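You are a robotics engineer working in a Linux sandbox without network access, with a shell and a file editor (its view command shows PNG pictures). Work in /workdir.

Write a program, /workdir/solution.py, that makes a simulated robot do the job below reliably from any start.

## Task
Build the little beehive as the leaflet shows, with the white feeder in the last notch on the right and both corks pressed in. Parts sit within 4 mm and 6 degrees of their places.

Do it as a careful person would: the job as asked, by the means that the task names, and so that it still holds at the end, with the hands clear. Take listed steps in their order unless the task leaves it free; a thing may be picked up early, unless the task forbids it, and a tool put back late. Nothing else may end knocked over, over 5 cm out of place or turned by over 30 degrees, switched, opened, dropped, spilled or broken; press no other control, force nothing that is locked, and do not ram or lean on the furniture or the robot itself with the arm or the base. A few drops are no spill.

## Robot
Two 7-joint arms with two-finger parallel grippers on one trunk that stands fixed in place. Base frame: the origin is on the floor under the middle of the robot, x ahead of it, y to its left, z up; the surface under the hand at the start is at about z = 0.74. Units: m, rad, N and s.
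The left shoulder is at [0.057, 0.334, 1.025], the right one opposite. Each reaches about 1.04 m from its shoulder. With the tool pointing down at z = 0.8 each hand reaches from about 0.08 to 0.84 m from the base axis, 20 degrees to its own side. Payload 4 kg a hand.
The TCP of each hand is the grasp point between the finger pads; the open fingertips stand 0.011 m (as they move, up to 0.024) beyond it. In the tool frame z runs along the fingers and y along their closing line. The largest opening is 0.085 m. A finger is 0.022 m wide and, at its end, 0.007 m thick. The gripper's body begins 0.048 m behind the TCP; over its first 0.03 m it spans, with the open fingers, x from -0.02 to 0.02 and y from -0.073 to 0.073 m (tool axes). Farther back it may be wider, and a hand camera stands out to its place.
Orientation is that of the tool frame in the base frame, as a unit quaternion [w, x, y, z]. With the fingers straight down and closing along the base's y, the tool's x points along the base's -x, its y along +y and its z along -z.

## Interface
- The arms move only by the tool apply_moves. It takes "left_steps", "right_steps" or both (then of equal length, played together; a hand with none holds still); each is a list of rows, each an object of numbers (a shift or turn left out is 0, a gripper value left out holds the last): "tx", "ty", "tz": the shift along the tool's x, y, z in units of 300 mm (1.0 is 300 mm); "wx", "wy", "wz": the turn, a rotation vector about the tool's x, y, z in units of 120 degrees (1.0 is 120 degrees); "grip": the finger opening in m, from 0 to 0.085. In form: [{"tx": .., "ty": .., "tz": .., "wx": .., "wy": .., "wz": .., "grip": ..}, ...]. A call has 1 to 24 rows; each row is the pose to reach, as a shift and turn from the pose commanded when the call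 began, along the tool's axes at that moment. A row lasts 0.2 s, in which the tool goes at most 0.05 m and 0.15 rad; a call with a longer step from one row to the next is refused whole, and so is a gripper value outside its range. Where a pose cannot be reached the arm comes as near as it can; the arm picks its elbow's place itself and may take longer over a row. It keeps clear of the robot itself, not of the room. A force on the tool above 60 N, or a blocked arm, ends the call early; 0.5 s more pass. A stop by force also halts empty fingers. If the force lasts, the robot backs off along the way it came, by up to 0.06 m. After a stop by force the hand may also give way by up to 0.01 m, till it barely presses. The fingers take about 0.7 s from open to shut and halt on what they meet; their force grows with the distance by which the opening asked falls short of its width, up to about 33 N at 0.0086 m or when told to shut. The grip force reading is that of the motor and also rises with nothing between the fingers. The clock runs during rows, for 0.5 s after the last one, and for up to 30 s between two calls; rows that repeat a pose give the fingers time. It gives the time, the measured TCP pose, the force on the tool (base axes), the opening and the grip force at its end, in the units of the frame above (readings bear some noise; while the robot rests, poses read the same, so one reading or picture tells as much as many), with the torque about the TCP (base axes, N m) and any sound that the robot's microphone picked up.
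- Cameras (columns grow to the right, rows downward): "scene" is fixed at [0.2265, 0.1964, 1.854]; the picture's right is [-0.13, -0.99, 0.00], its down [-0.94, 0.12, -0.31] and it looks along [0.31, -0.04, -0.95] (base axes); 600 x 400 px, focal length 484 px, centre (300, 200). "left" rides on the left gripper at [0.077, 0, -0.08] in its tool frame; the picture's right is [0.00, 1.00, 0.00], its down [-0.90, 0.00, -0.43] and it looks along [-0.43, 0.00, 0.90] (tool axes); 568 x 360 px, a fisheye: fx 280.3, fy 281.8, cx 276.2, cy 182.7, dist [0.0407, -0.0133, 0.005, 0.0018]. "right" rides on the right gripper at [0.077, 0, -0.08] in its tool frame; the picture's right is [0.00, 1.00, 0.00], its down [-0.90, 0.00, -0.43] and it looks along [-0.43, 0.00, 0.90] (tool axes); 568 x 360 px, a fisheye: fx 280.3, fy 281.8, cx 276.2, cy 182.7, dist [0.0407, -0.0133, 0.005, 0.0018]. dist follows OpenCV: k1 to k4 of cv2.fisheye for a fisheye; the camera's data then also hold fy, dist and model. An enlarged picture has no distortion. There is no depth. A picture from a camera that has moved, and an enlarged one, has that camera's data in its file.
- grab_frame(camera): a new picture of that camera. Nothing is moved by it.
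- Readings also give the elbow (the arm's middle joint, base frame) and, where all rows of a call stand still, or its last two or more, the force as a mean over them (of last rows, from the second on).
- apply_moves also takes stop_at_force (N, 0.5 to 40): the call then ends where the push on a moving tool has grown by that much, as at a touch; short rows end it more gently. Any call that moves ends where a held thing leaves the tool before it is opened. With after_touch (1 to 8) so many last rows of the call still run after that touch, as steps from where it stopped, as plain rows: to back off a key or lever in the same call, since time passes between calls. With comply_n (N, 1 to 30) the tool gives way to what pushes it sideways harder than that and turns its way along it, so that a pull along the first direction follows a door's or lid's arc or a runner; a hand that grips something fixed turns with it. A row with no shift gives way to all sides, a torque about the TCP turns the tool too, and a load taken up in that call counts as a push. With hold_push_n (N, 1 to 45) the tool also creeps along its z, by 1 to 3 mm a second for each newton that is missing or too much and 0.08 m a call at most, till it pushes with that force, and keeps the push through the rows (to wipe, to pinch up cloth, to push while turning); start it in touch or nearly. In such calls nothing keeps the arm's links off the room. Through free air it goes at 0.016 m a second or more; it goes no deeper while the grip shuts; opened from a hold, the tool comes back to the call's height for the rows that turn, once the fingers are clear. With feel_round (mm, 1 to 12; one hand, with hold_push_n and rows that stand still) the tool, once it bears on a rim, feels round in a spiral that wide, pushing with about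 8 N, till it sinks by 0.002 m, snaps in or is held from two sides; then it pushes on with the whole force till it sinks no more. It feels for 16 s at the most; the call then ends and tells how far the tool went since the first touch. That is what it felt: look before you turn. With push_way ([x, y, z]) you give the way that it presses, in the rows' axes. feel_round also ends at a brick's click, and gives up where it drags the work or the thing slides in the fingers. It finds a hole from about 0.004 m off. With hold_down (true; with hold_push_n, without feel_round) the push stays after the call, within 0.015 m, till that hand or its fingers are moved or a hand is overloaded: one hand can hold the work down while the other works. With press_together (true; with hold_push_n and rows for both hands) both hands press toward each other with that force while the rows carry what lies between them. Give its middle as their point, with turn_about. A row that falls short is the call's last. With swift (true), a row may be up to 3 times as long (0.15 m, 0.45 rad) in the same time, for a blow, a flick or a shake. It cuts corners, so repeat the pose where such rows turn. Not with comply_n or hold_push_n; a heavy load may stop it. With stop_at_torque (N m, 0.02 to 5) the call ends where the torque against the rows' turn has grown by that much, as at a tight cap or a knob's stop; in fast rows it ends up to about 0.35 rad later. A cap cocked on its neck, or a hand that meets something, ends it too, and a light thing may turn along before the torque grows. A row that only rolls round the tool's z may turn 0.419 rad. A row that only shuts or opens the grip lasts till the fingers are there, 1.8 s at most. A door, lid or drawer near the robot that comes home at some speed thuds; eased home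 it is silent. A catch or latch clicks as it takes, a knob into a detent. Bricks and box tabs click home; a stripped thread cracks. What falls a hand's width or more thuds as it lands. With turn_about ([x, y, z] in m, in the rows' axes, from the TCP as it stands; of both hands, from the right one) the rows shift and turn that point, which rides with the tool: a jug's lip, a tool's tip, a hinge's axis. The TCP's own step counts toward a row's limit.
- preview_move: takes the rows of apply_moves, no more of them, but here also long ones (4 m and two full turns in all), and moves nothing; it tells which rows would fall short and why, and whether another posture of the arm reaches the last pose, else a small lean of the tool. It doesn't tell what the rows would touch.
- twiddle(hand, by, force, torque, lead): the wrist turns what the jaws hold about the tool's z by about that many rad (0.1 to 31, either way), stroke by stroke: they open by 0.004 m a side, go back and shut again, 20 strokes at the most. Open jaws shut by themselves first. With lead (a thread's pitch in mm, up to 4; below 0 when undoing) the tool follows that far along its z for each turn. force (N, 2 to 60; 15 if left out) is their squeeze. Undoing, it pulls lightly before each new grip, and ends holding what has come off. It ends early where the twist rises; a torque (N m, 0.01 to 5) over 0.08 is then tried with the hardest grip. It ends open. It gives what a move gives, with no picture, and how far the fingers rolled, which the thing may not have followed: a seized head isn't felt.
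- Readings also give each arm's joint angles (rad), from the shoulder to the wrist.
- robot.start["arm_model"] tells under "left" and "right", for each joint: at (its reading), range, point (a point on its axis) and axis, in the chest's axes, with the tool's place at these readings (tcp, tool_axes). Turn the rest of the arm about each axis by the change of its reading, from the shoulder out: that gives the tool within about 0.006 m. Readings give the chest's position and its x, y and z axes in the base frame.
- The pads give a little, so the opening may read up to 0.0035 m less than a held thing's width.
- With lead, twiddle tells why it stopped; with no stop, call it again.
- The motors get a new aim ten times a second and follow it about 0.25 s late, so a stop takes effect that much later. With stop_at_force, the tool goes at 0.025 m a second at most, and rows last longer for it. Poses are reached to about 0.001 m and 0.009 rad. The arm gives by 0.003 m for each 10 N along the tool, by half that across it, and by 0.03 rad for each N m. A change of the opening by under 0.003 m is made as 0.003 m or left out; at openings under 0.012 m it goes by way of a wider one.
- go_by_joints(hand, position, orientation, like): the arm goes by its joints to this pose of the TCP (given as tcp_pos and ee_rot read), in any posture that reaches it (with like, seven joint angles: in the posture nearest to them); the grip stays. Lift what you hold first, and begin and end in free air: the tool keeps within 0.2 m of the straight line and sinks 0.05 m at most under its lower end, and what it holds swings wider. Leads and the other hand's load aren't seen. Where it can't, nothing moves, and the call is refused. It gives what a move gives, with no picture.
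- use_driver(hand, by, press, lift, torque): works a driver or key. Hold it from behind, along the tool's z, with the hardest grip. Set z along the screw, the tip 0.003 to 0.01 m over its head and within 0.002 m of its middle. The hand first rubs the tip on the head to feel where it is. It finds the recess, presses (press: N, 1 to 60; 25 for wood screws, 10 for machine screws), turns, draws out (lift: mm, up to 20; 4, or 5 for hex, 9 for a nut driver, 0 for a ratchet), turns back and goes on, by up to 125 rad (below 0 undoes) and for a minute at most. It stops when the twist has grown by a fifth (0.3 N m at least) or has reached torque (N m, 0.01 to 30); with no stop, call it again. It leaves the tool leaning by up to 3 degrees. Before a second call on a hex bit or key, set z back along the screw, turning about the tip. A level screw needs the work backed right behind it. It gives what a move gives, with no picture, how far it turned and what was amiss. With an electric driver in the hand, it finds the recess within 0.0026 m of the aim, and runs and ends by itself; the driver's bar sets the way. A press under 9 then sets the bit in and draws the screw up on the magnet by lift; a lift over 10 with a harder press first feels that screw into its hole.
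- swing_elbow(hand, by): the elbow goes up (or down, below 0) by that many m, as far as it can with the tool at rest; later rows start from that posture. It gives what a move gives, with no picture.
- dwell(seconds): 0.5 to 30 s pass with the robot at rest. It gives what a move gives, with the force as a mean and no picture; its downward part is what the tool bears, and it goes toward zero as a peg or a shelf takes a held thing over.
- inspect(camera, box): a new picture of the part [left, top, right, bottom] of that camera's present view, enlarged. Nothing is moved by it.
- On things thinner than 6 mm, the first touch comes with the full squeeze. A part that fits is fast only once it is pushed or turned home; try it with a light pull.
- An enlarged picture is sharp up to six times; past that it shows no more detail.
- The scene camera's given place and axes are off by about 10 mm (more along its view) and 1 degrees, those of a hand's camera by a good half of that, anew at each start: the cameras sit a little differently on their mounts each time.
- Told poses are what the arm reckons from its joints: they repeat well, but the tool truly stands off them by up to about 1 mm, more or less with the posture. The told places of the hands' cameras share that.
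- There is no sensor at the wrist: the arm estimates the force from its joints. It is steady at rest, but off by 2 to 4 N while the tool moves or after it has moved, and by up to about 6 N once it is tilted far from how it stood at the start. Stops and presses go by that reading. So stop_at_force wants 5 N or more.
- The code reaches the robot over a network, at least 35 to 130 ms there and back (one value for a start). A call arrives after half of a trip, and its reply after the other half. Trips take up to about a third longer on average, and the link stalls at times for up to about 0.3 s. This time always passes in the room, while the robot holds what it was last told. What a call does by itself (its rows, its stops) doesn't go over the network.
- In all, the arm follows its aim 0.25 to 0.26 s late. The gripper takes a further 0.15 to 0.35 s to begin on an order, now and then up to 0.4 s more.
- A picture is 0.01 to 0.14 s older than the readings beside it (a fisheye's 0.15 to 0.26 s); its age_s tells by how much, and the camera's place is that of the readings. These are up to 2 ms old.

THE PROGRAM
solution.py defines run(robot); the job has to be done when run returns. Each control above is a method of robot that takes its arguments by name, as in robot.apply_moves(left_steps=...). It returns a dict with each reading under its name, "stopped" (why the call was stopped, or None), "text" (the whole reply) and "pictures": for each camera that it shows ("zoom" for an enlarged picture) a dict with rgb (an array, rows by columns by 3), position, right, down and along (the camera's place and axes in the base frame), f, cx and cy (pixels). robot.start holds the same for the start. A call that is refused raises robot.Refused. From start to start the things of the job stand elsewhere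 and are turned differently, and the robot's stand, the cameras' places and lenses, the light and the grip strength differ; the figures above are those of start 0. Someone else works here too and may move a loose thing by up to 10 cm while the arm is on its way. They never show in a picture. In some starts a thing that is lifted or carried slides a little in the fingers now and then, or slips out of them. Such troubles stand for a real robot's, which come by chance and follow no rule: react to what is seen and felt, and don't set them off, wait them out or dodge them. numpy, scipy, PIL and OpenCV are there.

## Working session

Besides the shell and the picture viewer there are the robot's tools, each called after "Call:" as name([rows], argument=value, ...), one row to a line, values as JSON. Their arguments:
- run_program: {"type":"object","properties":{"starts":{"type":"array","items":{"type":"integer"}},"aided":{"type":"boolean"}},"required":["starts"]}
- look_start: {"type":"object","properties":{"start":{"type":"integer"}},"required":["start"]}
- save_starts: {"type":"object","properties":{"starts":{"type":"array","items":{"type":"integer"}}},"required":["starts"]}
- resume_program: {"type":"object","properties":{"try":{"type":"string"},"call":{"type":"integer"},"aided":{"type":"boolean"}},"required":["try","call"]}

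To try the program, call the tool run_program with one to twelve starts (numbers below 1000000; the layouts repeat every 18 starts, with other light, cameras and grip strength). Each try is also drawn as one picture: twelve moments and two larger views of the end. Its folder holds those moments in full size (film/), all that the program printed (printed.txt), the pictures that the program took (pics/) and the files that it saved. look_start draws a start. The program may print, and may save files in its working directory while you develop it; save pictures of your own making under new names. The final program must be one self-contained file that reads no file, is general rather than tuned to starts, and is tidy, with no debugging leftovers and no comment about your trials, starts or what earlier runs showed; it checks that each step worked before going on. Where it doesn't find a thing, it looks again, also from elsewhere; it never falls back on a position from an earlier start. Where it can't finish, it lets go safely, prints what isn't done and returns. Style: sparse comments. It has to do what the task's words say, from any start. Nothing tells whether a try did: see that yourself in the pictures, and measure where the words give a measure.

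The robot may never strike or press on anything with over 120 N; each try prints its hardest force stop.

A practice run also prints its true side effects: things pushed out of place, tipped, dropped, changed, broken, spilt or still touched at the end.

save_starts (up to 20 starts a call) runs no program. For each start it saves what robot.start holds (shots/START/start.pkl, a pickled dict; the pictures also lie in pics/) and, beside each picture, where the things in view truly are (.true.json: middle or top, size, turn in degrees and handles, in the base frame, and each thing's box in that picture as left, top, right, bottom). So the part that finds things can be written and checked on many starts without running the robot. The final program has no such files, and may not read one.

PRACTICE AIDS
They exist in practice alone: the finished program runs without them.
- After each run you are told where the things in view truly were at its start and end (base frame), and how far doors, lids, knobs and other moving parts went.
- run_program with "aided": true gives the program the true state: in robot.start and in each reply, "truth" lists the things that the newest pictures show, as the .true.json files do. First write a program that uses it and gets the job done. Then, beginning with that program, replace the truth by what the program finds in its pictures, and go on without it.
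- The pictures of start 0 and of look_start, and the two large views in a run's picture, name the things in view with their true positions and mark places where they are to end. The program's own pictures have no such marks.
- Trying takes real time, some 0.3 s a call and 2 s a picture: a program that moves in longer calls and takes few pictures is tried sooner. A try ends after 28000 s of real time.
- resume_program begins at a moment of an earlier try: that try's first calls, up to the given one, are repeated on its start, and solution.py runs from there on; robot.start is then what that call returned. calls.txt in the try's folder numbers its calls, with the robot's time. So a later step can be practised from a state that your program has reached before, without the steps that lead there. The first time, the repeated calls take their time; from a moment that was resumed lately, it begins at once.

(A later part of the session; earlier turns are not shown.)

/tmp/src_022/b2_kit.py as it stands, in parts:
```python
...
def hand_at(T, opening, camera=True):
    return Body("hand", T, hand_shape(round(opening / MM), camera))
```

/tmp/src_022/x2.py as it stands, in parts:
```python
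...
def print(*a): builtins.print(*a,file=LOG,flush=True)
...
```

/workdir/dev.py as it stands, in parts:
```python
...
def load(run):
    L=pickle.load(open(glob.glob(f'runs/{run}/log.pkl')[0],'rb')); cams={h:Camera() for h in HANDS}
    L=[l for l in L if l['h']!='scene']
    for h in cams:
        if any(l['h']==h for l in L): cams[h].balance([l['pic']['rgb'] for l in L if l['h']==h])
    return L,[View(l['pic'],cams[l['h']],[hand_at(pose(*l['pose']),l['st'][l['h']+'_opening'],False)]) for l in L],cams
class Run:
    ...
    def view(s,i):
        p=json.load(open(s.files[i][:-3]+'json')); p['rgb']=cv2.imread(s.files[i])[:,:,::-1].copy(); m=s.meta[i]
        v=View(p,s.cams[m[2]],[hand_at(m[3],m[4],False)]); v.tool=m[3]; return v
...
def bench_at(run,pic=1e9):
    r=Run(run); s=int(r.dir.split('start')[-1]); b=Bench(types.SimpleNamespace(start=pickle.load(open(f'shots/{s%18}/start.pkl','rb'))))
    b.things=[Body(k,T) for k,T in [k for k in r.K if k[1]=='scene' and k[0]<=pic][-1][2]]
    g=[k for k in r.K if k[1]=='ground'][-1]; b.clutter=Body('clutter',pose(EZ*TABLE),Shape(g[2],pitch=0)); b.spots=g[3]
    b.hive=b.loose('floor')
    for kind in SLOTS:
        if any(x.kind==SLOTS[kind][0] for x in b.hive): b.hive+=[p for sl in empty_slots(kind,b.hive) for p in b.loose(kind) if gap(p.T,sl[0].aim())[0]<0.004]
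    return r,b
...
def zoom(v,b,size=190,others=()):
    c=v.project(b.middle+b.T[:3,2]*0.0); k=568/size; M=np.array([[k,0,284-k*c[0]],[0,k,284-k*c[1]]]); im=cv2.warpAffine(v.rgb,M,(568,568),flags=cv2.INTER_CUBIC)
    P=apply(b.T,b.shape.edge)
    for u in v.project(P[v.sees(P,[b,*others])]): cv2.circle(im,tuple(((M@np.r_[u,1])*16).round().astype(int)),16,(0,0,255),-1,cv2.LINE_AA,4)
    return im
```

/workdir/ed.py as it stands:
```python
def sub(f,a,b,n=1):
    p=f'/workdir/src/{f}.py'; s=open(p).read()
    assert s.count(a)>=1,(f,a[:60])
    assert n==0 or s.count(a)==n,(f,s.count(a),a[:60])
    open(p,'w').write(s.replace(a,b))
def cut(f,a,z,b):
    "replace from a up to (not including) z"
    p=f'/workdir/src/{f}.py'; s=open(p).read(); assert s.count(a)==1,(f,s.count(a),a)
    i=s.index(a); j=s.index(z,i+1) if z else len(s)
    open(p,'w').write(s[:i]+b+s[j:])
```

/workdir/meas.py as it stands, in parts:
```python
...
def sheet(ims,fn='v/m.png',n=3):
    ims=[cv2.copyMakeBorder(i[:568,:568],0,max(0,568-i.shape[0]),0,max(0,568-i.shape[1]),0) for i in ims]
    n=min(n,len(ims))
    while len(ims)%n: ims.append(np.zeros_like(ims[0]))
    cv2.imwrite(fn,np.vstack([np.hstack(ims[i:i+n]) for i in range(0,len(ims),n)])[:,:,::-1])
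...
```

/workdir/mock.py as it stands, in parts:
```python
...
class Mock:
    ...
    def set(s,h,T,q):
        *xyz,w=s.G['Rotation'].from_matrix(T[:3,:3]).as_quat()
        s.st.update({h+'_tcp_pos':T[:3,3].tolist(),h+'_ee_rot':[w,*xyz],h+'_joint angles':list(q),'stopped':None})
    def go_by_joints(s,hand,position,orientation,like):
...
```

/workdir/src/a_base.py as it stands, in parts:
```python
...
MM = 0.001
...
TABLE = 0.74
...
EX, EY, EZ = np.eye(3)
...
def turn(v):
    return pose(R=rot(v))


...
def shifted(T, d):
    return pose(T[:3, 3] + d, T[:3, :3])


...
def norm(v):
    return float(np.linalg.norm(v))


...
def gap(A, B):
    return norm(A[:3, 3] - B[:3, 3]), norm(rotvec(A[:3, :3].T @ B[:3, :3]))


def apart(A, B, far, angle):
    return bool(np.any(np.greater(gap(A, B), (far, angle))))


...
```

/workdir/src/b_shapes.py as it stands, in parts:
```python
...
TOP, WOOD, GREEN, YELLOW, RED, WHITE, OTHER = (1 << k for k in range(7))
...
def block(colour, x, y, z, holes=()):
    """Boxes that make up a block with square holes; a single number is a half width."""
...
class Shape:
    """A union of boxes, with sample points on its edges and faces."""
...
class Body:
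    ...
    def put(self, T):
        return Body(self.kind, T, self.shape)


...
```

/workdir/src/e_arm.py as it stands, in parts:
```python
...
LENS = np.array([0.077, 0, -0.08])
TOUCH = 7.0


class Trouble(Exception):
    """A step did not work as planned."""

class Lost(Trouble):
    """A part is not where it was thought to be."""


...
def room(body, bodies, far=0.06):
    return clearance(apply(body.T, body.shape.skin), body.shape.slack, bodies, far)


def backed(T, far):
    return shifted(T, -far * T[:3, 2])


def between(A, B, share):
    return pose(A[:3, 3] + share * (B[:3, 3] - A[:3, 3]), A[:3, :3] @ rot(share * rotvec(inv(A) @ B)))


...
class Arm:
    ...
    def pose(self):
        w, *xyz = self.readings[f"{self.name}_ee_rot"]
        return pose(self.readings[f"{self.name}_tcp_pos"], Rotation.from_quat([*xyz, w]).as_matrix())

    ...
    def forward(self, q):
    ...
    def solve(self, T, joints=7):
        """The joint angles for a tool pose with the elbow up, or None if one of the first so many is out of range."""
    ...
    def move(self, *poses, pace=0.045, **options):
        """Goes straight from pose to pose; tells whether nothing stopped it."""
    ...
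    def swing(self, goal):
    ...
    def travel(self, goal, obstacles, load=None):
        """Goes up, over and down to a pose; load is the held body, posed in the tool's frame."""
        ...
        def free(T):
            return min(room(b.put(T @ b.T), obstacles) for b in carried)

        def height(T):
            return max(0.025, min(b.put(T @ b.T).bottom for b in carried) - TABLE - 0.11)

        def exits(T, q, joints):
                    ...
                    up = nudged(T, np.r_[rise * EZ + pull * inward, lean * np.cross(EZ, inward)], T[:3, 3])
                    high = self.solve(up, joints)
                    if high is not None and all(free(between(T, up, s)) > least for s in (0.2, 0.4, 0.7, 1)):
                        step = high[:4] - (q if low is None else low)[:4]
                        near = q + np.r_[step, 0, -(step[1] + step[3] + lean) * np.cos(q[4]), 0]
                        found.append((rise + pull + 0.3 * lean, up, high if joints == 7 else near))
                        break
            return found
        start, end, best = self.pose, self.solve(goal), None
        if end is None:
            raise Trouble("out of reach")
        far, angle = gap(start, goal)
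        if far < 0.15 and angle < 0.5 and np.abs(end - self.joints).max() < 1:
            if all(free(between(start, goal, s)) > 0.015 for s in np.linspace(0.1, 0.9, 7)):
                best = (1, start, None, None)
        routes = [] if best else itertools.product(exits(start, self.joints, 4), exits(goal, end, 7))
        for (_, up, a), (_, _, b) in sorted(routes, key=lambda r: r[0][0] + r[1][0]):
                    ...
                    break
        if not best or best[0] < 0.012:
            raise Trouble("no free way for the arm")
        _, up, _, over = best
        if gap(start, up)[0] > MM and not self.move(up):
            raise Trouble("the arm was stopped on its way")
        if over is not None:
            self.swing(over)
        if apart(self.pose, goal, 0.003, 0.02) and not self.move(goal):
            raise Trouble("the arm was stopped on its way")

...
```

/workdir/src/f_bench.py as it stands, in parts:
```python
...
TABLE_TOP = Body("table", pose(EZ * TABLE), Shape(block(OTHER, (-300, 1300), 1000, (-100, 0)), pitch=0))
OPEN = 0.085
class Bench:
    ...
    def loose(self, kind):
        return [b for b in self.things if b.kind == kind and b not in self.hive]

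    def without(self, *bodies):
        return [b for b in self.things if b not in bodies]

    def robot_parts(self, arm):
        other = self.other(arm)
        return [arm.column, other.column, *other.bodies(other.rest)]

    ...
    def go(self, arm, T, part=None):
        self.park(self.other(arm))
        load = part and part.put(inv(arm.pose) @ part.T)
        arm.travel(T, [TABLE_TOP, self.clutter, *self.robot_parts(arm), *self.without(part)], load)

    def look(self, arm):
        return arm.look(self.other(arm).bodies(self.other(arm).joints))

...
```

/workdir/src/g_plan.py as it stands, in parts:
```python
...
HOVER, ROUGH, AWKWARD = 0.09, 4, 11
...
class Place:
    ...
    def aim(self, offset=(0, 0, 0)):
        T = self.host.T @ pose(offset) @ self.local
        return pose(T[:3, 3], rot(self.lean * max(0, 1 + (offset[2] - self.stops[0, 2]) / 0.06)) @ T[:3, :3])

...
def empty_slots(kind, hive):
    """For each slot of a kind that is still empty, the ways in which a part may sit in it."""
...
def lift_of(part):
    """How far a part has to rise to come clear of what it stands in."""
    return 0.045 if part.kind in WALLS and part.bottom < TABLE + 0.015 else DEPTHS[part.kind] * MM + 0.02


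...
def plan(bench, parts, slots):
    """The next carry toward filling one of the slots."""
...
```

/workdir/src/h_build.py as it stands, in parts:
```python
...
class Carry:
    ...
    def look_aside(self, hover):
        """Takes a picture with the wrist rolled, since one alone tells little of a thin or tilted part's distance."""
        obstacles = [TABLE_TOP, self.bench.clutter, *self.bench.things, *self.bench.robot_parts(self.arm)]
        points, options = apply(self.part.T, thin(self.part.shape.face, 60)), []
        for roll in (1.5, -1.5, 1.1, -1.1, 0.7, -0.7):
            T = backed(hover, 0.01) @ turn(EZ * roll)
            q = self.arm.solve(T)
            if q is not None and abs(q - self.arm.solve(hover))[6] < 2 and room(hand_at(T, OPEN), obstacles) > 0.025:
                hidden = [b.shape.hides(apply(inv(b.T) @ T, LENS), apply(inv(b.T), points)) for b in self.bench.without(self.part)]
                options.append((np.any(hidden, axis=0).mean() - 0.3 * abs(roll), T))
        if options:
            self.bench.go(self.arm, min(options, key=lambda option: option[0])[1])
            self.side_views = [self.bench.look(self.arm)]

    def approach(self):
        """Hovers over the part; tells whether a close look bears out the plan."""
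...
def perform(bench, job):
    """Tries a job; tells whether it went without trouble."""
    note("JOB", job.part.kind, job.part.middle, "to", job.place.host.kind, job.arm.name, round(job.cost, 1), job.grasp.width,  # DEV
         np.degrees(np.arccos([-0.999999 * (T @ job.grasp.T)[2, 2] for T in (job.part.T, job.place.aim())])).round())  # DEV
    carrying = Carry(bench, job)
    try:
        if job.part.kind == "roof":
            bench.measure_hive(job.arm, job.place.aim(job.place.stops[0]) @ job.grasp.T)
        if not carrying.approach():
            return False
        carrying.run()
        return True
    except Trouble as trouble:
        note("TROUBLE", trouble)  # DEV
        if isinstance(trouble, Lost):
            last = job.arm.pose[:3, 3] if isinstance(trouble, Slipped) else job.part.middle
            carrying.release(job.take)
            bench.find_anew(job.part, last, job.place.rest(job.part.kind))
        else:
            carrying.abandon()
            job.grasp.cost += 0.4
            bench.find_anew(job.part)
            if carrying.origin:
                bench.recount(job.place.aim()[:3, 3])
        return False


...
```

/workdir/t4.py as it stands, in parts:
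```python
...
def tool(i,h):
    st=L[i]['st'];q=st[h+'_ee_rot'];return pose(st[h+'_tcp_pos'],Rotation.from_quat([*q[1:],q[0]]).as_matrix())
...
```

```bash
cd /workdir && cat t15.py; sed -n 120,200p dev.py; sed -n 880,895p runs/023_start30/log.txt | cut -c1-170
```

```text
# whole job on the kinematic mock, with perfect vision
import os
os.environ['OMP_NUM_THREADS']=os.environ['OPENBLAS_NUM_THREADS']='1'
from mock import *
import time
for s in map(int,sys.argv[1:]):
    G=program(); t0=time.time(); out=[]
    def note(*a):
        if os.environ.get('V') and a[0]=='JOB': print(*a)
        if a[0] in('TROUBLE','RETRY','DRAG','REFUSED','CRASH'): out.append(' '.join(map(str,a)))
    G['note']=note; G['keep']=lambda *a:0
    def survey(b):
        K,cl,b.spots=pickle.load(open(f'/workdir/v/known{s}.pkl','rb'))
        for a in b.arms: n=len(b.look_from(a,G['LOOKOUTS'][a.name])); assert n==len(G['LOOKOUTS'][a.name]),n
        b.things=[G['Body'](k,T) for k,T in K]; b.clutter=G['Body']('clutter',G['pose']([0,0,.74]),G['Shape'](cl,pitch=0)); b.hive=b.loose('floor')
    def settle(b,*a): b.quality=.9; return b
    def refit(be,*a,**k): be.body.quality=.9
    def sits(c): pass
    G['Bench'].survey=survey; G['settle']=settle; G['refit']=refit; G['absent']=lambda *a:False; G['Bench'].recount=lambda *a,**k:0; G['Carry'].check_seat=sits; G['Bench'].find_anew=lambda *a:0
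    take=G['Carry'].take; grip=G['Arm'].grip; W=[0]
    def take2(c): W[0]=c.grasp.width; take(c); W[0]=0
    G['Carry'].take=take2; G['Arm'].grip=lambda a,o:grip(a,o or W[0])
    dc=G['push_clear']
    def drag(b,p):
        dc(b,p); p.T=G['shifted'](p.T,np.array(out[-1].split('[')[1][:-1].split(),float))
    G['push_clear']=drag
    m=Mock(s,G); G['run'](m); print(s,round(m.st['clock']),round(time.time()-t0),{o:out.count(o) for o in out},flush=True)
   host 0.82 [-0.1 -0.2 -0.2] [ 0.  0. -0.]
   held 0.88 [ 0.2 -0.4  0.1] [-0.2 -0.4 -0. ] off [ 0.6  0.5 27.3] [ 0.1 -0.4 -0.2]
   #614 1164s/1491 r move stop_at_f=7.0 [320.9 172.6 843.8] F [-0.7  2.   0.2] o 0.0448
   #615 pic 177
   host 0.83 [ 0.  -0.   0.1] [-0.  0. -0.]
   held 0.91 [-0.2  0.2 -0.2] [0.1 0.3 0. ] off [ 0.1  0.4 26.6] [ 0.1  0.  -0.2]
   #616 1167s/1495 r move stop_at_f=7.0 [320.5 172.2 833.3] F [-0.3  0.5  1.7] o 0.0448
   #617 pic 178
   host 0.84 [-0.3  0.1  0.1] [-0. -0. -0.]
   held 0.89 [-0.3  0.2  0. ] [ 0.   0.1 -0. ] off [-0.3  0.1 16. ] [ 0.1  0.1 -0.1]
   #618 1169s/1498 r move stop_at_f=7.0 [320.5 171.7 822. ] F [0.6 1.2 0.7] o 0.0448
   #619 pic 179
   host 0.83 [ 0.2 -0.1 -0. ] [-0.   0.  -0.1]
   held 0.89 [-0.  -0.  -0.1] [-0.  0.  0.] off [-0.5 -0.3  4.6] [ 0.1  0.1 -0. ]
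   #620 1171s/1502 r move stop_at_f=7.0 [321.  172.1 816.8] F [-2.   0.5  4.2] o 0.0448
   down -0.5637533237071723
```

```bash
cd /workdir && cat mock.py; cat > t51.py <<'E'
# why travel fails
from dev import *
import dev
def setarm(arm,T,o):
    q=arm.solve(T,0); *xyz,w=Rotation.from_matrix(T[:3,:3]).as_quat()
    arm.readings.update({arm.name+'_tcp_pos':T[:3,3],arm.name+'_ee_rot':[w,*xyz],arm.name+'_joint angles':q,arm.name+'_opening':o}); arm.commanded=T
r,b=bench_at('023_start24',83)
part=b.loose('post')[0]; print(len(b.loose('post')),part.middle)
slots=empty_slots('post',b.hive); job=plan(b,[part],slots); print(job.cost,job.arm.name,job.place.aim()[:3,3])
arm=job.arm; T0=shifted(part.T@job.grasp.T,lift_of(part)*EZ); T1=job.place.aim(job.place.stops[0])@job.grasp.T
print(arm.solve(T0),arm.solve(T1))
obst=[TABLE_TOP,b.clutter,*b.robot_parts(arm),*b.without(part)]
load=part.put(inv(job.grasp.T))
for rise in (0,.11,.22):
  a,c=arm.solve(shifted(T0,rise*EZ)),arm.solve(shifted(T1,rise*EZ)); print(rise,a,c)
  if a is None or c is None: continue
  for q in np.linspace(a,c,12):
    T=arm.forward(q)[0]; print('   ',T[:3,3],[round(min(room(x.put(T@x.T),obst) for x in(hand_at(np.eye(4),.03),load)),3)], round(min(x.put(T@x.T).bottom for x in(hand_at(np.eye(4),.03),load))-TABLE,3))
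E
timeout 300 python3 t51.py
```

```text
"""kinematics-only stand-in for the robot"""
import pickle,os,sys,numpy as np
class Mock:
    class Refused(Exception): pass
    def __init__(s,n,G):
        s.G=G; s.start=pickle.load(open(f'/workdir/shots/{n}/start.pkl','rb')); s.st=dict(s.start); s.arms={h:G['Arm'](None,s.st,h) for h in G['HANDS']}
    def set(s,h,T,q):
        *xyz,w=s.G['Rotation'].from_matrix(T[:3,:3]).as_quat()
        s.st.update({h+'_tcp_pos':T[:3,3].tolist(),h+'_ee_rot':[w,*xyz],h+'_joint angles':list(q),'stopped':None})
    def go_by_joints(s,hand,position,orientation,like):
        a=s.arms[hand]; s.st['clock']+=1+np.abs(a.joints-like).max()/0.5; s.set(hand,a.forward(np.array(like))[0],like); return dict(s.st)
    def apply_moves(s,**k):
        G=s.G; h='left' if 'left_steps' in k else 'right'; a=s.arms[h]; T0=a.pose; q=a.joints; s.st['stopped']=None
        for r in k[h+'_steps']:
            s.st['clock']+=0.2
            if 'grip' in r: s.st[h+'_opening']=r['grip']
            T=T0@G['pose'](0.3*np.array([r.get(n,0) for n in('tx','ty','tz')]),G['rot'](np.pi/1.5*np.array([r.get(n,0) for n in('wx','wy','wz')])))
            for it in range(6):
                F,P,A=a.forward(q); e=np.r_[T[:3,3]-F[:3,3],0.3*G['rotvec'](T@G['inv'](F))]; J=np.vstack([np.cross(A,F[:3,3]-P).T,0.3*A.T])
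                q=np.clip(q+J.T@np.linalg.solve(J@J.T+1e-5*np.eye(6),e),*a.limits.T)
            if np.linalg.norm(e)>0.003: print('SHORT',h,T[:3,3],q)
            s.set(h,T,q)
        s.st['clock']+=0.5
        return dict(s.st)
    def inspect(s,camera,box):
        C=s.arms[camera].pose@s.G['pose']([.077,0,-.08],np.array([[0,1,0],[-.902,0,-.432],[-.432,0,.902]]).T)
        return {**s.st,'pictures':{'zoom':dict(rgb=np.full((568,568,3),100,np.uint8),f=373,cx=284,cy=300,position=C[:3,3],right=C[:3,0],down=C[:3,1],along=C[:3,2])}}
def program():
    os.makedirs('/tmp/m',exist_ok=True); os.chdir('/tmp/m'); G={}; exec(compile(open('/workdir/solution.py').read(),'/workdir/solution.py','exec'),G)
    import types,time; G['time']=types.SimpleNamespace(sleep=lambda t:0,time=time.time,process_time=time.process_time); return G
1 [0.61 0.24 0.75]
7.684174141667558 left [ 0.58 -0.09  0.77]
[-0.28  1.01  0.    1.29 -0.7   1.22 -0.85] [ 1.    0.71  0.    1.67  1.36  0.71 -2.06]
0 [-0.28  1.01  0.    1.29 -0.7   1.22 -0.85] [ 1.    0.71  0.    1.67  1.36  0.71 -2.06]
    [0.62 0.3  0.8 ] [0.02] 0.034
    [0.58 0.28 0.78] [-0.005] -0.005
    [0.56 0.27 0.77] [-0.034] -0.034
    [0.55 0.26 0.77] [-0.05] -0.053
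    [0.55 0.25 0.77] [-0.05] -0.064
    [0.56 0.24 0.78] [-0.05] -0.066
    [0.57 0.22 0.79] [-0.05] -0.059
    [0.59 0.18 0.82] [-0.044] -0.045
    [0.6  0.13 0.84] [-0.024] -0.024
    [0.6  0.06 0.87] [-0.005] 0.001
    [ 0.59 -0.01  0.89] [0.002] 0.028
    [ 0.56 -0.09  0.92] [0.03] 0.056
0.11 [-0.28  0.85  0.    1.22 -0.66  1.39 -0.99] [ 1.    0.55  0.    1.55  1.08  0.81 -1.67]
    [0.62 0.3  0.91] [0.055] 0.144
    [0.6  0.27 0.89] [0.033] 0.106
    [0.58 0.25 0.88] [0.028] 0.077
    [0.57 0.24 0.87] [0.036] 0.057
    [0.57 0.23 0.88] [0.031] 0.044
    [0.58 0.21 0.88] [0.027] 0.039
    [0.59 0.18 0.9 ] [0.019] 0.044
    [0.59 0.15 0.92] [-0.002] 0.057
    [0.6  0.1  0.94] [-0.006] 0.077
    [0.6  0.04 0.97] [0.028] 0.103
    [ 0.59 -0.02  1.  ] [0.06] 0.133
    [ 0.56 -0.09  1.03] [0.06] 0.166
0.22 [-0.28  0.75  0.    1.06 -0.65  1.61 -1.16] [ 1.    0.45  0.    1.33  0.87  0.99 -1.34]
    [0.62 0.3  1.02] [0.06] 0.254
    [0.61 0.27 1.01] [0.06] 0.219
    [0.6  0.24 0.99] [0.05] 0.191
    [0.59 0.22 0.99] [0.027] 0.171
    [0.59 0.2  0.98] [0.016] 0.157
    [0.59 0.18 0.99] [0.009] 0.151
    [0.6  0.15 1.  ] [0.008] 0.153
    [0.6  0.11 1.02] [0.018] 0.164
    [0.6  0.07 1.04] [0.046] 0.182
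    [0.6  0.02 1.07] [0.06] 0.208
    [ 0.59 -0.03  1.1 ] [0.06] 0.239
    [ 0.56 -0.09  1.14] [0.06] 0.276
```

```bash
cd /workdir && cat ed.py; python3 - <<'E'
from ed import *
cut('e_arm','''        start, end, best = self.pose, self.solve(goal), None''','''        if apart(self.pose, goal, 0.003, 0.02)''','''
        def swept(way, bar):
            least = 1
            for a, b in zip(way, way[1:]):
                for q in np.linspace(a, b, int(np.abs((b - a) * [20, 20, 10, 12, 8, 10, 4]).max()) + 2):
                    T = self.forward(q)[0]
                    least = min(least, height(T), free(T), q[3] - 0.2)
                    if least <= bar:
                        return least
            return least
        start, end, best = self.pose, self.solve(goal), (0.012, None, None)
        if end is None:
            raise Blocked("out of reach")
        far, angle = gap(start, goal)
        if far < 0.15 and angle < 0.5 and np.abs(end - self.joints).max() < 1:
            if all(free(between(start, goal, s)) > 0.015 for s in np.linspace(0.1, 0.9, 7)):
                best = (1, start, [])
        routes = [] if best[0] == 1 else itertools.product(exits(start, self.joints, 4), exits(goal, end, 7))
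        routes = sorted(routes, key=lambda route: route[0][0] + route[1][0])
        for (heading, lean, bend), ((_, up, a), (_, _, b)) in itertools.product(BYWAYS, routes):
            aside = np.array([heading * self.side * self.signs[0], lean, 0, bend, 0, 0, 0])
            if best[0] > (0.025 if aside.any() else 0.05):
                break
            way = [a + share * (b - a) + aside for share in (0.15, 0.85) if aside.any()] + [b]
            best = max(best, (swept([a, *way], best[0]), up, way), key=lambda option: option[0])
        _, up, way = best
        if way is None:
            raise Blocked("no free way for the arm")
        if gap(start, up)[0] > MM and not self.move(up):
            raise Trouble("the arm was stopped on its way")
        for q in way:
            self.swing(q)
''')
sub('e_arm','''class Lost(Trouble):''','''class Blocked(Trouble):
    """The arm has no way to a pose."""


class Lost(Trouble):''')
sub('e_arm','''TOUCH = 7.0
''','''TOUCH = 7.0
BYWAYS = ((0, 0, 0), (0, -0.3, 0.15), (0.35, -0.1, 0), (0, 0, -0.35), (0, -0.5, 0.2), (-0.35, -0.1, 0), (0.6, -0.2, -0.2))
''')
E
grep -n "def swept" -B6 -A40 src/e_arm.py | tail -14
cat >> t51.py <<'E'
print('-----')
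def tr(b,arm,T0,T1,o,part=None,load=None):
    setarm(arm,T0,o); arm.move=lambda *a,**k:print('  move',a[0][:3,3]) or True; arm.swing=lambda q:print('  swing',q,arm.forward(q)[0][:3,3])
    t=time.time()
    try: arm.travel(T1,[TABLE_TOP,b.clutter,*b.robot_parts(arm),*b.without(part)],load)
    except Trouble as e: print(e)
    print('t',time.time()-t)
tr(b,arm,T0,T1,.03,part,load)
r,b=bench_at('023_start30',183); part=b.loose('gate')[0]; job=plan(b,[part],empty_slots('gate',b.hive)); print(job.cost,job.arm.name)
hover=backed(part.T@job.grasp.T,HOVER); arm=job.arm
for roll in (1.5,-1.5,1.1,-1.1):
    T=backed(hover,.01)@turn(EZ*roll); print(roll,arm.solve(T))
    if arm.solve(T) is not None: tr(b,arm,T,hover,.085)
E
timeout 300 python3 t51.py | sed -n '/-----/,$p'
```

```text
def sub(f,a,b,n=1):
    p=f'/workdir/src/{f}.py'; s=open(p).read()
    assert s.count(a)>=1,(f,a[:60])
    assert n==0 or s.count(a)==n,(f,s.count(a),a[:60])
    open(p,'w').write(s.replace(a,b))
def cut(f,a,z,b):
    "replace from a up to (not including) z"
    p=f'/workdir/src/{f}.py'; s=open(p).read(); assert s.count(a)==1,(f,s.count(a),a)
    i=s.index(a); j=s.index(z,i+1) if z else len(s)
    open(p,'w').write(s[:i]+b+s[j:])
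227-            raise Blocked("no free way for the arm")
228-        if gap(start, up)[0] > MM and not self.move(up):
229-            raise Trouble("the arm was stopped on its way")
230-        for q in way:
231-            self.swing(q)
232-        if apart(self.pose, goal, 0.003, 0.02) and not self.move(goal):
233-            raise Trouble("the arm was stopped on its way")
234-
235-    def look(self, blinds=()):
236-        time.sleep(0.3)
237-        picture = self.call("inspect", camera=self.name, box=ZOOM)["pictures"]["zoom"]
238-        return View(picture, self.camera, [hand_at(self.pose, self.opening, False), *blinds])
239-
240-
-----
  move [0.62 0.3  0.91]
  swing [-0.09  0.5   0.    1.42 -0.43  1.3  -0.97] [0.55 0.25 1.  ]
  swing [ 0.81  0.29  0.    1.65  0.81  0.9  -1.55] [0.56 0.06 1.09]
  swing [ 1.    0.55  0.    1.55  1.08  0.81 -1.67] [ 0.56 -0.09  1.03]
  move [ 0.56 -0.09  0.92]
t 1.861266851425171
2.347946031391572 right
1.5 [ 1.71  0.81 -0.    1.54  0.86  1.16 -0.64]
no free way for the arm
t 0.21233534812927246
-1.5 [ 1.71  0.81 -0.    1.54  0.86  1.16  2.36]
  swing [1.7  0.51 0.   1.69 0.86 1.16 2.14] [0.21 0.14 0.98]
  swing [1.69 0.52 0.   1.7  0.87 1.15 1.08] [0.22 0.15 0.98]
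  swing [ 1.69  0.82 -0.    1.55  0.87  1.14  0.86] [0.21 0.18 0.87]
  move [0.21 0.18 0.87]
t 0.27379322052001953
1.1 [ 1.71  0.81 -0.    1.54  0.86  1.16 -0.24]
no free way for the arm
t 0.21015620231628418
-1.1 [ 1.71  0.81 -0.    1.54  0.86  1.16  1.96]
no free way for the arm
t 0.21492910385131836
```

```bash
cd /workdir && python3 - <<'E'
from ed import *
sub('h_build','''            if q is not None and abs(q - self.arm.solve(hover))[6] < 2 and room(hand_at(T, OPEN), obstacles) > 0.025:
''','''            free = min(room(hand_at(between(T, hover, share), OPEN), obstacles) for share in (0, 0.25, 0.5, 0.75))
            if q is not None and abs(q - self.arm.solve(hover))[6] < 2 and free > 0.022:
''')
sub('h_build','''        if options:
            self.bench.go(self.arm, min(options, key=lambda option: option[0])[1])
            self.side_views = [self.bench.look(self.arm)]
''','''        if options:
            with contextlib.suppress(Blocked):
                self.bench.go(self.arm, min(options, key=lambda option: option[0])[1])
                self.side_views = [self.bench.look(self.arm)]
''')
sub('h_build','''            job.grasp.cost += 0.4
''','''            job.grasp.cost += 1.5 if isinstance(trouble, Blocked) else 0.4
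''')
E
for s in 24 27 30 31; do echo == $s; grep -n "JOB cork" runs/023_start$s/log.txt | tail -5| cut -c1-120;  awk '/JOB cork.*roof/{f=1} f' runs/023_start$s/log.txt | grep -E "^(search|TROUBLE|audit|SITS|absent|DRAG|JOB)" | cut -c1-130 | uniq | tail -22; done; cat ov.py
```

```text
== 24
66:JOB cork [ 0.455 -0.161  0.751] to table right 3.3 0.03 [0. 0.]
2592:JOB cork [0.36  0.176 0.751] to roof right 2.1 0.03 [15. 15.]
JOB cork [0.36  0.176 0.751] to roof right 2.1 0.03 [15. 15.]
TROUBLE DROP 0.82
TROUBLE dropped
absent ['junk']
search cork [0.37, 0.35, 0.45, 0.31, 0.26, 0.35, 0.33]
search cork [0.26, 0.34, 0.48, 0.3, 0.23, 0.3]
search cork [0.35, 0.34, 0.36, 0.42, 0.42, 0.21]
search cork [0.35, 0.35, 0.32, 0.4, 0.39, 0.42]
search cork [0.34, 0.33, 0.35, 0.4, 0.48, 0.38, 0.25]
search cork [0.33, 0.28, 0.28, 0.24, 0.27, 0.22, 0.45, 0.48, 0.31, 0.45, 0.4, 0.32, 0.24]
search cork [0.28, 0.27, 0.27, 0.21, 0.49, 0.31, 0.33, 0.3, 0.33]
TROUBLE GIVEUP cork no way was found to take the cork
== 27
1406:JOB cork [0.433 0.275 0.751] to roof left 2.2 0.03 [15. 15.]
1506:JOB cork [ 0.298 -0.061  0.752] to roof left 2.2 0.03 [15. 15.]
JOB cork [0.433 0.275 0.751] to roof left 2.2 0.03 [15. 15.]
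TROUBLE DROP 0.96
TROUBLE dropped
search cork [0.4, 0.36, 0.32, 0.41, 0.45, 0.23, 0.42, 0.26]
search cork [0.34, 0.24, 0.47, 0.42, 0.33]
search cork [0.32, 0.22, 0.26, 0.27, 0.36, 0.38, 0.43]
search cork [0.31, 0.3, 0.34, 0.37, 0.39, 0.34, 0.34]
search cork [0.24, 0.33, 0.26, 0.37, 0.37, 0.35, 0.3]
JOB cork [ 0.298 -0.061  0.752] to roof left 2.2 0.03 [15. 15.]
SITS cork 1.7 0.78 2328.0 [-0.6 -1.1  1.2] [ 0.  0. -0.]
search cork [0.27, 0.29, 0.37, 0.46, 0.46, 0.37, 0.41]
search cork [0.27, 0.21, 0.21, 0.38, 0.34, 0.38, 0.38, 0.44]
search cork [0.28, 0.25, 0.2, 0.35, 0.33, 0.34, 0.32]
search cork [0.24, 0.21, 0.25, 0.42, 0.33, 0.39, 0.3, 0.32]
TROUBLE GIVEUP cork a cork was not found
== 30
1578:JOB cork [0.399 0.1   0.751] to roof right 2.2 0.03 [15. 15.]
1617:JOB cork [ 0.307 -0.16   0.75 ] to roof left 2.2 0.03 [15. 15.]
1664:JOB cork [ 0.503 -0.003  0.908] to roof left 2.1 0.03 [ 9. 15.]
1704:JOB cork [0.43  0.015 0.749] to roof right 3.4 0.03 [30. 30.]
1732:JOB cork [ 0.507 -0.005  0.905] to roof right 2.3 0.03 [ 4. 30.]
JOB cork [0.399 0.1   0.751] to roof right 2.2 0.03 [15. 15.]
TROUBLE DROP 0.15
TROUBLE dropped
search cork [0.5, 0.3, 0.44, 0.46, 0.22, 0.26]
JOB cork [ 0.307 -0.16   0.75 ] to roof left 2.2 0.03 [15. 15.]
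SITS cork 9.2 0.72 2280.5 [-3.5  1.2  8.5] [-0.5  6.1 -1.2]
JOB cork [ 0.503 -0.003  0.908] to roof left 2.1 0.03 [ 9. 15.]
SITS cork 6.9 0.74 2325.6 [-0.3 -0.6  6.9] [-1.3  3.6  1.9]
JOB cork [0.43  0.015 0.749] to roof right 3.4 0.03 [30. 30.]
search cork [0.73]
audit cork 0.39593020615914143 0.7709865345505512 (0.010204468828341468, 1.64303156986067)
JOB cork [ 0.507 -0.005  0.905] to roof right 2.3 0.03 [ 4. 30.]
TROUBLE DROP 0.82
TROUBLE dropped
search cork [0.33, 0.39, 0.33, 0.37, 0.56, 0.54, 0.46, 0.5]
search cork [0.74]
DRAG [-0.013  0.022  0.   ]
search cork [0.4, 0.39, 0.3, 0.26, 0.38, 0.37, 0.35]
search cork [0.43, 0.33, 0.22, 0.31, 0.38, 0.44, 0.39, 0.47, 0.41]
search cork [0.45, 0.36, 0.26, 0.21, 0.33, 0.32, 0.48, 0.38, 0.46, 0.39, 0.41]
TROUBLE GIVEUP cork no way was found to take the cork
== 31
1076:JOB cork [ 0.26  -0.069  0.751] to roof left 2.2 0.03 [15. 15.]
1114:JOB cork [0.393 0.181 0.751] to roof left 2.3 0.03 [15. 15.]
1194:JOB cork [ 0.254 -0.087  0.75 ] to roof left 2.3 0.03 [15. 15.]
1250:JOB cork [ 0.277 -0.081  0.75 ] to roof left 2.3 0.03 [15. 15.]
JOB cork [ 0.26  -0.069  0.751] to roof left 2.2 0.03 [15. 15.]
TROUBLE DROP 0.26
TROUBLE dropped
search cork [0.55, 0.44, 0.24, 0.33, 0.23, 0.77]
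JOB cork [0.393 0.181 0.751] to roof left 2.3 0.03 [15. 15.]
SITS cork 1.3 0.83 1394.1 [1.1 0.2 0.7] [-0.1 -0.  -0. ]
search cork [0.78]
DRAG [-0.     0.025  0.   ]
search cork [0.38, 0.64, 0.24, 0.27, 0.26, 0.31]
JOB cork [ 0.254 -0.087  0.75 ] to roof left 2.3 0.03 [15. 15.]
search cork [0.8]
DRAG [0.025 0.    0.   ]
search cork [0.62, 0.39, 0.2, 0.4, 0.26, 0.24]
JOB cork [ 0.277 -0.081  0.75 ] to roof left 2.3 0.03 [15. 15.]
TROUBLE DROP 0.25
TROUBLE dropped
search cork [0.57, 0.4, 0.45, 0.31, 0.65, 0.45, 0.47, 0.36, 0.38]
search cork [0.69]
TROUBLE GIVEUP cork no way was found to take the cork
# ov.py RUN pic ids... : overlays
exec(open('dev.py').read())
r=Run(sys.argv[1]); ims=[]
for a in sys.argv[2:]:
    i=int(a.rstrip('r')); v=r.view(i); sc=[k for k in r.K if k[1]=='scene' and k[0]<=i] or [k for k in r.K if k[1]=='scene'][:1]
    im=v.rgb.copy() if a[-1]=='r' else drawb(v,[Body(k,T) for k,T in sc[-1][2]]); cv2.putText(im,a,(5,25),0,0.8,(255,255,0),2); ims.append(im)
sheet(ims)
```

```bash
cd /workdir && sed -n 1617,1703p runs/023_start30/log.txt | grep -v " pic \| jgo " | cut -c1-150; ls runs/023_start30 runs/023_start30/film | head -30
```

```text
JOB cork [ 0.307 -0.16   0.75 ] to roof left 2.2 0.03 [15. 15.]
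   #1139 2244s/2804 l move [ 279.4 -160.8  864.2] F [-0.6  1.5  2.3] o 0.0851
spot cork 0.75 [0.6 0.7 0.3] [0.  0.1 0. ]
   #1141 2246s/2806 l grip 0.054 [ 278.6 -160.2  864. ] F [0.5 1.2 1.4] o 0.054
   #1142 2248s/2808 l move stop_at_f=7.0 [ 293.4 -159.4  814.5] F [-1.3  0.2  1.2] o 0.054
spot cork 0.73 [-3.7 -1.  -0.4] [-3.3  9.5  0.3]
   #1144 2250s/2811 l move stop_at_f=7.0 [ 301.5 -156.5  810.4] F [0.3 1.2 2.2] o 0.054
   #1145 2252s/2812 l move stop_at_f=7.0 [ 304.7 -158.   788.6] F [0.6 0.8 2.3] o 0.054
   #1146 2254s/2813 l move stop_at_f=7.0 [ 305.5 -158.2  775.9] F [0.6 1.2 2.6] o 0.054
   #1147 2255s/2814 l grip 0.000 [ 305.5 -158.1  776.8] F [0.4 1.3 1.6] o 0.03
   #1148 2257s/2816 l move stop_at_f=12 [ 305.7 -158.2  805.4] F [ 0.1  1.  -0.1] o 0.03
   #1149 2260s/2819 l move [ 305.3 -158.   964.4] F [-0.7  1.3  0.6] o 0.03
   #1151 2263s/2823 l move [500.3  -4.1 962.5] F [0.2 0.6 2.1] o 0.03
   host 0.79 [ 0.   0.3 -1. ] [-0.1 -0.4  0.1]
   held 0.45 [ 0.2  0.  -0. ] [-0. -0.  0.] off [ 0.9 -0.5 38.4] [0.2 0.2 0. ]
   #1153 2266s/2827 l move stop_at_f=7.0 [498.8  -3.8 940.6] F [-0.5  0.2  1.9] o 0.03
   host 0.78 [ 0.6 -0.5  1.3] [-0.1 -0.1 -0. ]
   held 0.48 [-0.1  0.  -0.3] [-0.  0.  0.] off [-1.3  0.2 15. ] [0.2 0.1 0. ]
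   #1155 2268s/2831 l move stop_at_f=7.0 [499.9  -4.3 937.1] F [-0.3  0.2  1.4] o 0.03
   host 0.71 [0.2 0.1 0.1] [0.  0.1 0. ]
   held 0.48 [ 0.  -0.1  0.3] [-0. -0. -0.] off [-0.4 -0.6 11.7] [ 0.1  0.  -0. ]
   #1157 2270s/2834 l move stop_at_f=7.0 [500.6  -3.3 936.9] F [-0.6  0.5  0.8] o 0.03
   host 0.71 [-0.1  0.1  0.2] [-0.  0.  0.]
   held 0.5 [-0.   0.2 -0.3] [0. 0. 0.] off [ 0.3  0.6 10.9] [ 0.2 -0.  -0. ]
   #1159 2271s/2838 l move stop_at_f=7.0 [500.5  -3.3 937. ] F [-0.6  0.5  0.8] o 0.03
   host 0.71 [-0.  0. -0.] [ 0. -0. -0.]
   held 0.44 [-0.  -0.1  0.6] [-0. -0. -0.] off [ 0.2  0.5 11.6] [ 0.2 -0.  -0. ]
   #1161 2274s/2844 l move stop_at_f=7.0 [501.   -3.6 930. ] F [-1.3  1.   2. ] o 0.03 STOP stopped in row 10 (left hand): the force on the tool chang
   down 4.59782915824114
   host 0.73 [ 0.2 -0.4 -0.1] [ 0.  -0.  -0.1]
   held 0.44 [-0.   0.  -0.1] [ 0.  0. -0.] off [0.2 0.4 4.6] [-0.2  0.4  0.1]
   #1163 2276s/2848 l grip 0.054 [500.4  -3.  930.2] F [-0.1  0.6  1.9] o 0.0544
   #1164 2278s/2850 l move stop_at_f=10 [492.2  -2.1 958.9] F [-0.3  0.3  0.8] o 0.0544
   #1165 2279s/2850 l move [ 476.4    0.  1017.4] F [0.1 1.1 0.9] o 0.0544
   #1166 2280s/2851 l grip 0.085 [ 476.5   -0.2 1017.4] F [0.1 0.9 0.9] o 0.0851
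SITS cork 9.2 0.72 2280.5 [-3.5  1.2  8.5] [-0.5  6.1 -1.2]
JOB cork [ 0.503 -0.003  0.908] to roof left 2.1 0.03 [ 9. 15.]
   #1168 2295s/2872 l move [ 486.3    0.6 1022.5] F [-0.5  0.3  0.4] o 0.0851
spot cork 0.72 [-3.   1.3 -0.7] [ 3.5 10.8 -0.7]
   #1170 2297s/2875 l grip 0.054 [ 487.    -0.1 1022.4] F [-0.3  0.2  0.3] o 0.0544
   #1171 2300s/2877 l move stop_at_f=7.0 [506.6  -5.1 973. ] F [0.  0.1 1. ] o 0.0544
spot cork 0.58 [ 2.5 -0.6 -4.4] [-1.4 -7.7 -0. ]
   #1173 2302s/2881 l move stop_at_f=7.0 [499.2  -3.5 962.7] F [-0.3  1.   1.4] o 0.0544
   #1174 2304s/2882 l move stop_at_f=7.0 [500.8  -3.  940.1] F [0.6 1.5 1.9] o 0.0544
   #1175 2305s/2884 l move stop_at_f=7.0 [502.9  -3.3 928.3] F [0.7 0.9 0. ] o 0.0544
   #1176 2307s/2885 l grip 0.000 [502.9  -3.1 928.9] F [0.6 0.3 0.3] o 0.0292
   #1177 2308s/2887 l move stop_at_f=12 [503.   -2.9 957.2] F [0.9 0.3 0.1] o 0.0292
   #1178 2310s/2889 l move [500.9  -4.1 962.6] F [-0.3  0.7  0.8] o 0.0292
   host 0.76 [-1.2  0.8 -1.5] [0.1 0.1 0. ]
   held 0.48 [-0.3  0.1 -2.2] [ 0.  0. -0.] off [ 0.8 -0.9 36.6] [-0.2 -0.  -0.2]
   #1180 2314s/2896 l move stop_at_f=7.0 [499.8  -3.2 943.6] F [0.  1.8 1. ] o 0.0292
   host 0.73 [-0.1 -0.1 -0.2] [ 0. -0.  0.]
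   held 0.43 [ 0.5 -0.1  1.6] [-0. -0. -0.] off [ 0.3 -0.1 19.4] [-0.2  0.  -0.3]
   #1182 2315s/2899 l move stop_at_f=7.0 [500.1  -3.2 934.6] F [-0.4  2.2  1.2] o 0.0292
   host 0.68 [ 0.6 -0.6  1.4] [-0.1 -0.1 -0.1]
   held 0.42 [-0.1  0.   0.2] [ 0. -0.  0.] off [0.1 0.8 9.2] [ 0.2 -0.3  0.3]
   #1184 2317s/2903 l move stop_at_f=7.0 [500.2  -4.2 936.5] F [-0.9  1.8  1. ] o 0.0292
   host 0.77 [0.2 0.  0.2] [-0.  0.  0.]
   held 0.42 [0.  0.1 0.1] [0. 0. 0.] off [-0.3 -0.3 10.9] [-0.   0.1 -0.1]
   #1186 2320s/2909 l move stop_at_f=7.0 [500.2  -4.  929.7] F [-0.5  1.1  2.4] o 0.0292 STOP stopped in row 9 (left hand): the force on the tool chan
   down 4.092254085351521
   host 0.74 [ 0.  -0.1  0.1] [ 0.  0. -0.]
   held 0.46 [-0.  -0.1  0.1] [-0. -0. -0.] off [-0.4 -0.1  4. ] [-0.  -0.  -0.1]
   #1188 2322s/2915 l grip 0.054 [500.2  -4.  929.7] F [-0.5  1.1  1.9] o 0.0544
   #1189 2324s/2917 l move stop_at_f=10 [492.8  -3.6 958.9] F [-0.1  1.4  0.2] o 0.0544
   #1190 2324s/2918 l move [ 476.1   -1.1 1016.8] F [-0.4  1.7  1. ] o 0.0544
   #1191 2326s/2919 l grip 0.085 [ 476.2   -1.2 1016.7] F [-0.5  1.9  0.9] o 0.0851
SITS cork 6.9 0.74 2325.6 [-0.3 -0.6  6.9] [-1.3  3.6  1.9]
runs/023_start30:
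calls.txt
film
film.png
keep.pkl
log.txt
pics
printed.txt
solution.py

runs/023_start30/film:
00_0s.png
01_50s.png
02_98s.png
03_225s.png
04_398s.png
05_640s.png
06_927s.png
07_1150s.png
08_1419s.png
09_1855s.png
10_2295s.png
11_2690s.png
```

```bash
cd /workdir && cat > zm.py <<'E'
# zm.py RUN kind pics... : zoomed overlays on the body of that kind nearest to the tool
exec(open('dev.py').read())
r=Run(sys.argv[1]); ims=[]
for a in sys.argv[3:]:
    i=int(a.rstrip('r')); v=r.view(i); sc=[k for k in r.K if k[1]=='scene' and k[0]<=i]
    B=[Body(k,T) for k,T in sc[-1][2]]; b=min((x for x in B if x.kind==sys.argv[2]),key=lambda x:norm(x.middle-v.tool[:3,3]))
    im=zoom(v,b if a[-1]!='r' else Body('x',pose(b.middle),Shape(block(OTHER,.1,.1,.1))),int(os.environ.get('S',190)),[x for x in B if x is not b]); cv2.putText(im,a,(5,25),0,0.8,(255,255,0),2); ims.append(im)
sheet(ims)
E
timeout 200 python3 zm.py 023_start30 cork 329 330 331 335 337 338; grep -n "def sheet" -A8 dev.py meas.py | head -12
```

```text
meas.py:69:def sheet(ims,fn='v/m.png',n=3):
meas.py-70-    ims=[cv2.copyMakeBorder(i[:568,:568],0,max(0,568-i.shape[0]),0,max(0,568-i.shape[1]),0) for i in ims]
meas.py-71-    n=min(n,len(ims))
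meas.py-72-    while len(ims)%n: ims.append(np.zeros_like(ims[0]))
meas.py-73-    cv2.imwrite(fn,np.vstack([np.hstack(ims[i:i+n]) for i in range(0,len(ims),n)])[:,:,::-1])
meas.py-74-def onplane(v,uv,z):
meas.py-75-    d=v.T[:3,:3]@np.r_[(np.array(uv)-v.centre)/v.f,1]; return v.T[:3,3]+d*(z-v.T[2,3])/d[2]
meas.py-76-def tri(*a):
meas.py-77-    A=np.zeros((3,3));b=np.zeros(3)
```

View /workdir/v/m.png

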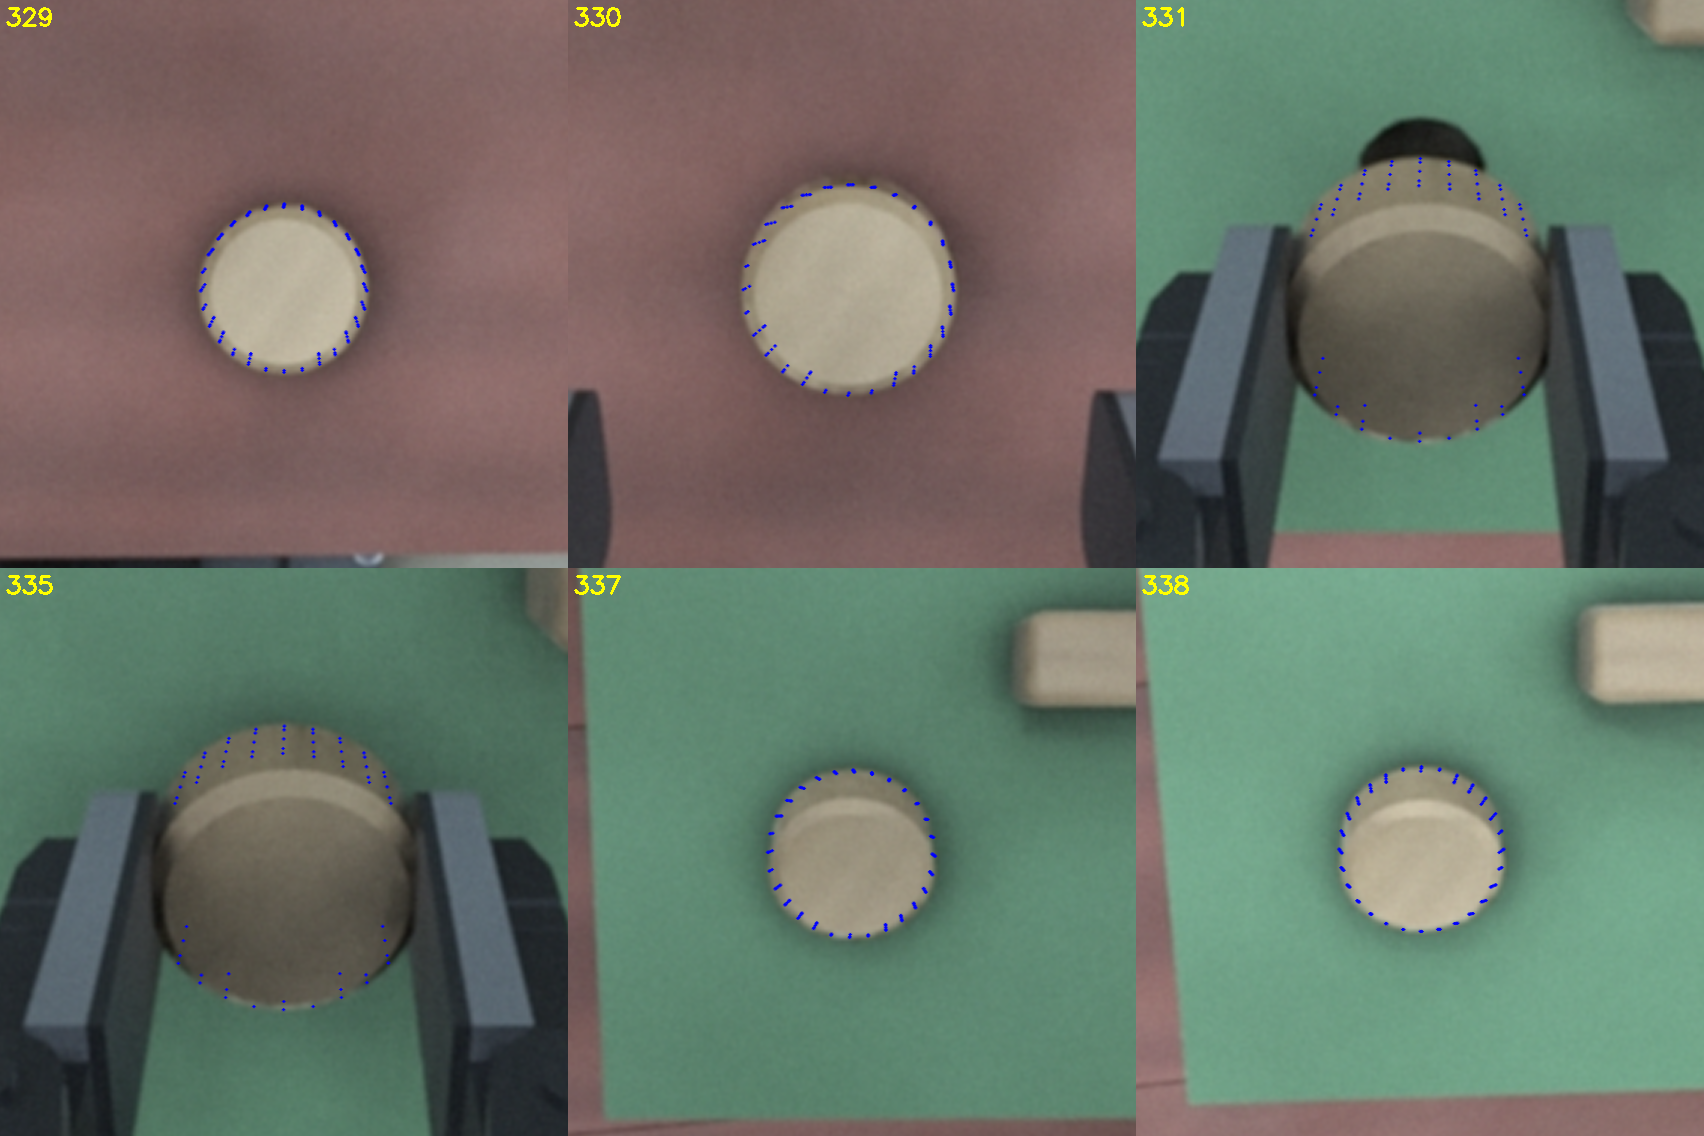

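```bash
cd /workdir && for d in runs/02[0-3]_*; do awk -v d=$d '/^JOB/{c=($2=="cork"&&/roof/)} c&&/^   down/{s=s sprintf(" d%.1f",$2)} c&&/^   held/{q=$2} c&&/^SITS/{s=s" q"q" S"$3";"} /^pressed/{s=s" P"$3} END{if(s)print substr(d,6),s}' $d/log.txt; done
```

```text
022_start10  d1.3 q0.68 S0.7; d2.4 q0.76 S1.2; PTrue PTrue
022_start15  d0.9 q0.7 S1.2; d2.1 q0.71 S0.7; PTrue PTrue
022_start16  d1.5 q0.72 S1.0; d1.8 q0.73 S1.1; PTrue PTrue
022_start17  d0.5 q0.77 S0.8; d1.3 q0.69 S0.9; PTrue PTrue
022_start2  d1.5 q0.75 S1.5; d2.2 q0.76 S1.0; PTrue PTrue
022_start5  d1.8 q0.67 S1.0; d1.1 q0.73 S1.1; PTrue PTrue
022_start7  d1.3 q0.7 S1.0; d1.1 q0.72 S0.9; PTrue PTrue
022_start8  d0.9 q0.74 S0.7; d2.5 q0.61 S1.6; PTrue PTrue
023_start21  d2.3 q0.7 S1.0;
023_start27  d6.2 d6.3 d6.9 d6.4 d-0.8 q0.58 S1.7;
023_start30  d4.6 q0.44 S9.2; d4.1 q0.46 S6.9;
023_start31  d1.4 q0.71 S1.3;awk: fatal: cannot open file `runs/020_start16/log.txt' for reading: No such file or directory
awk: fatal: cannot open file `runs/021_start16/log.txt' for reading: No such file or directory
```

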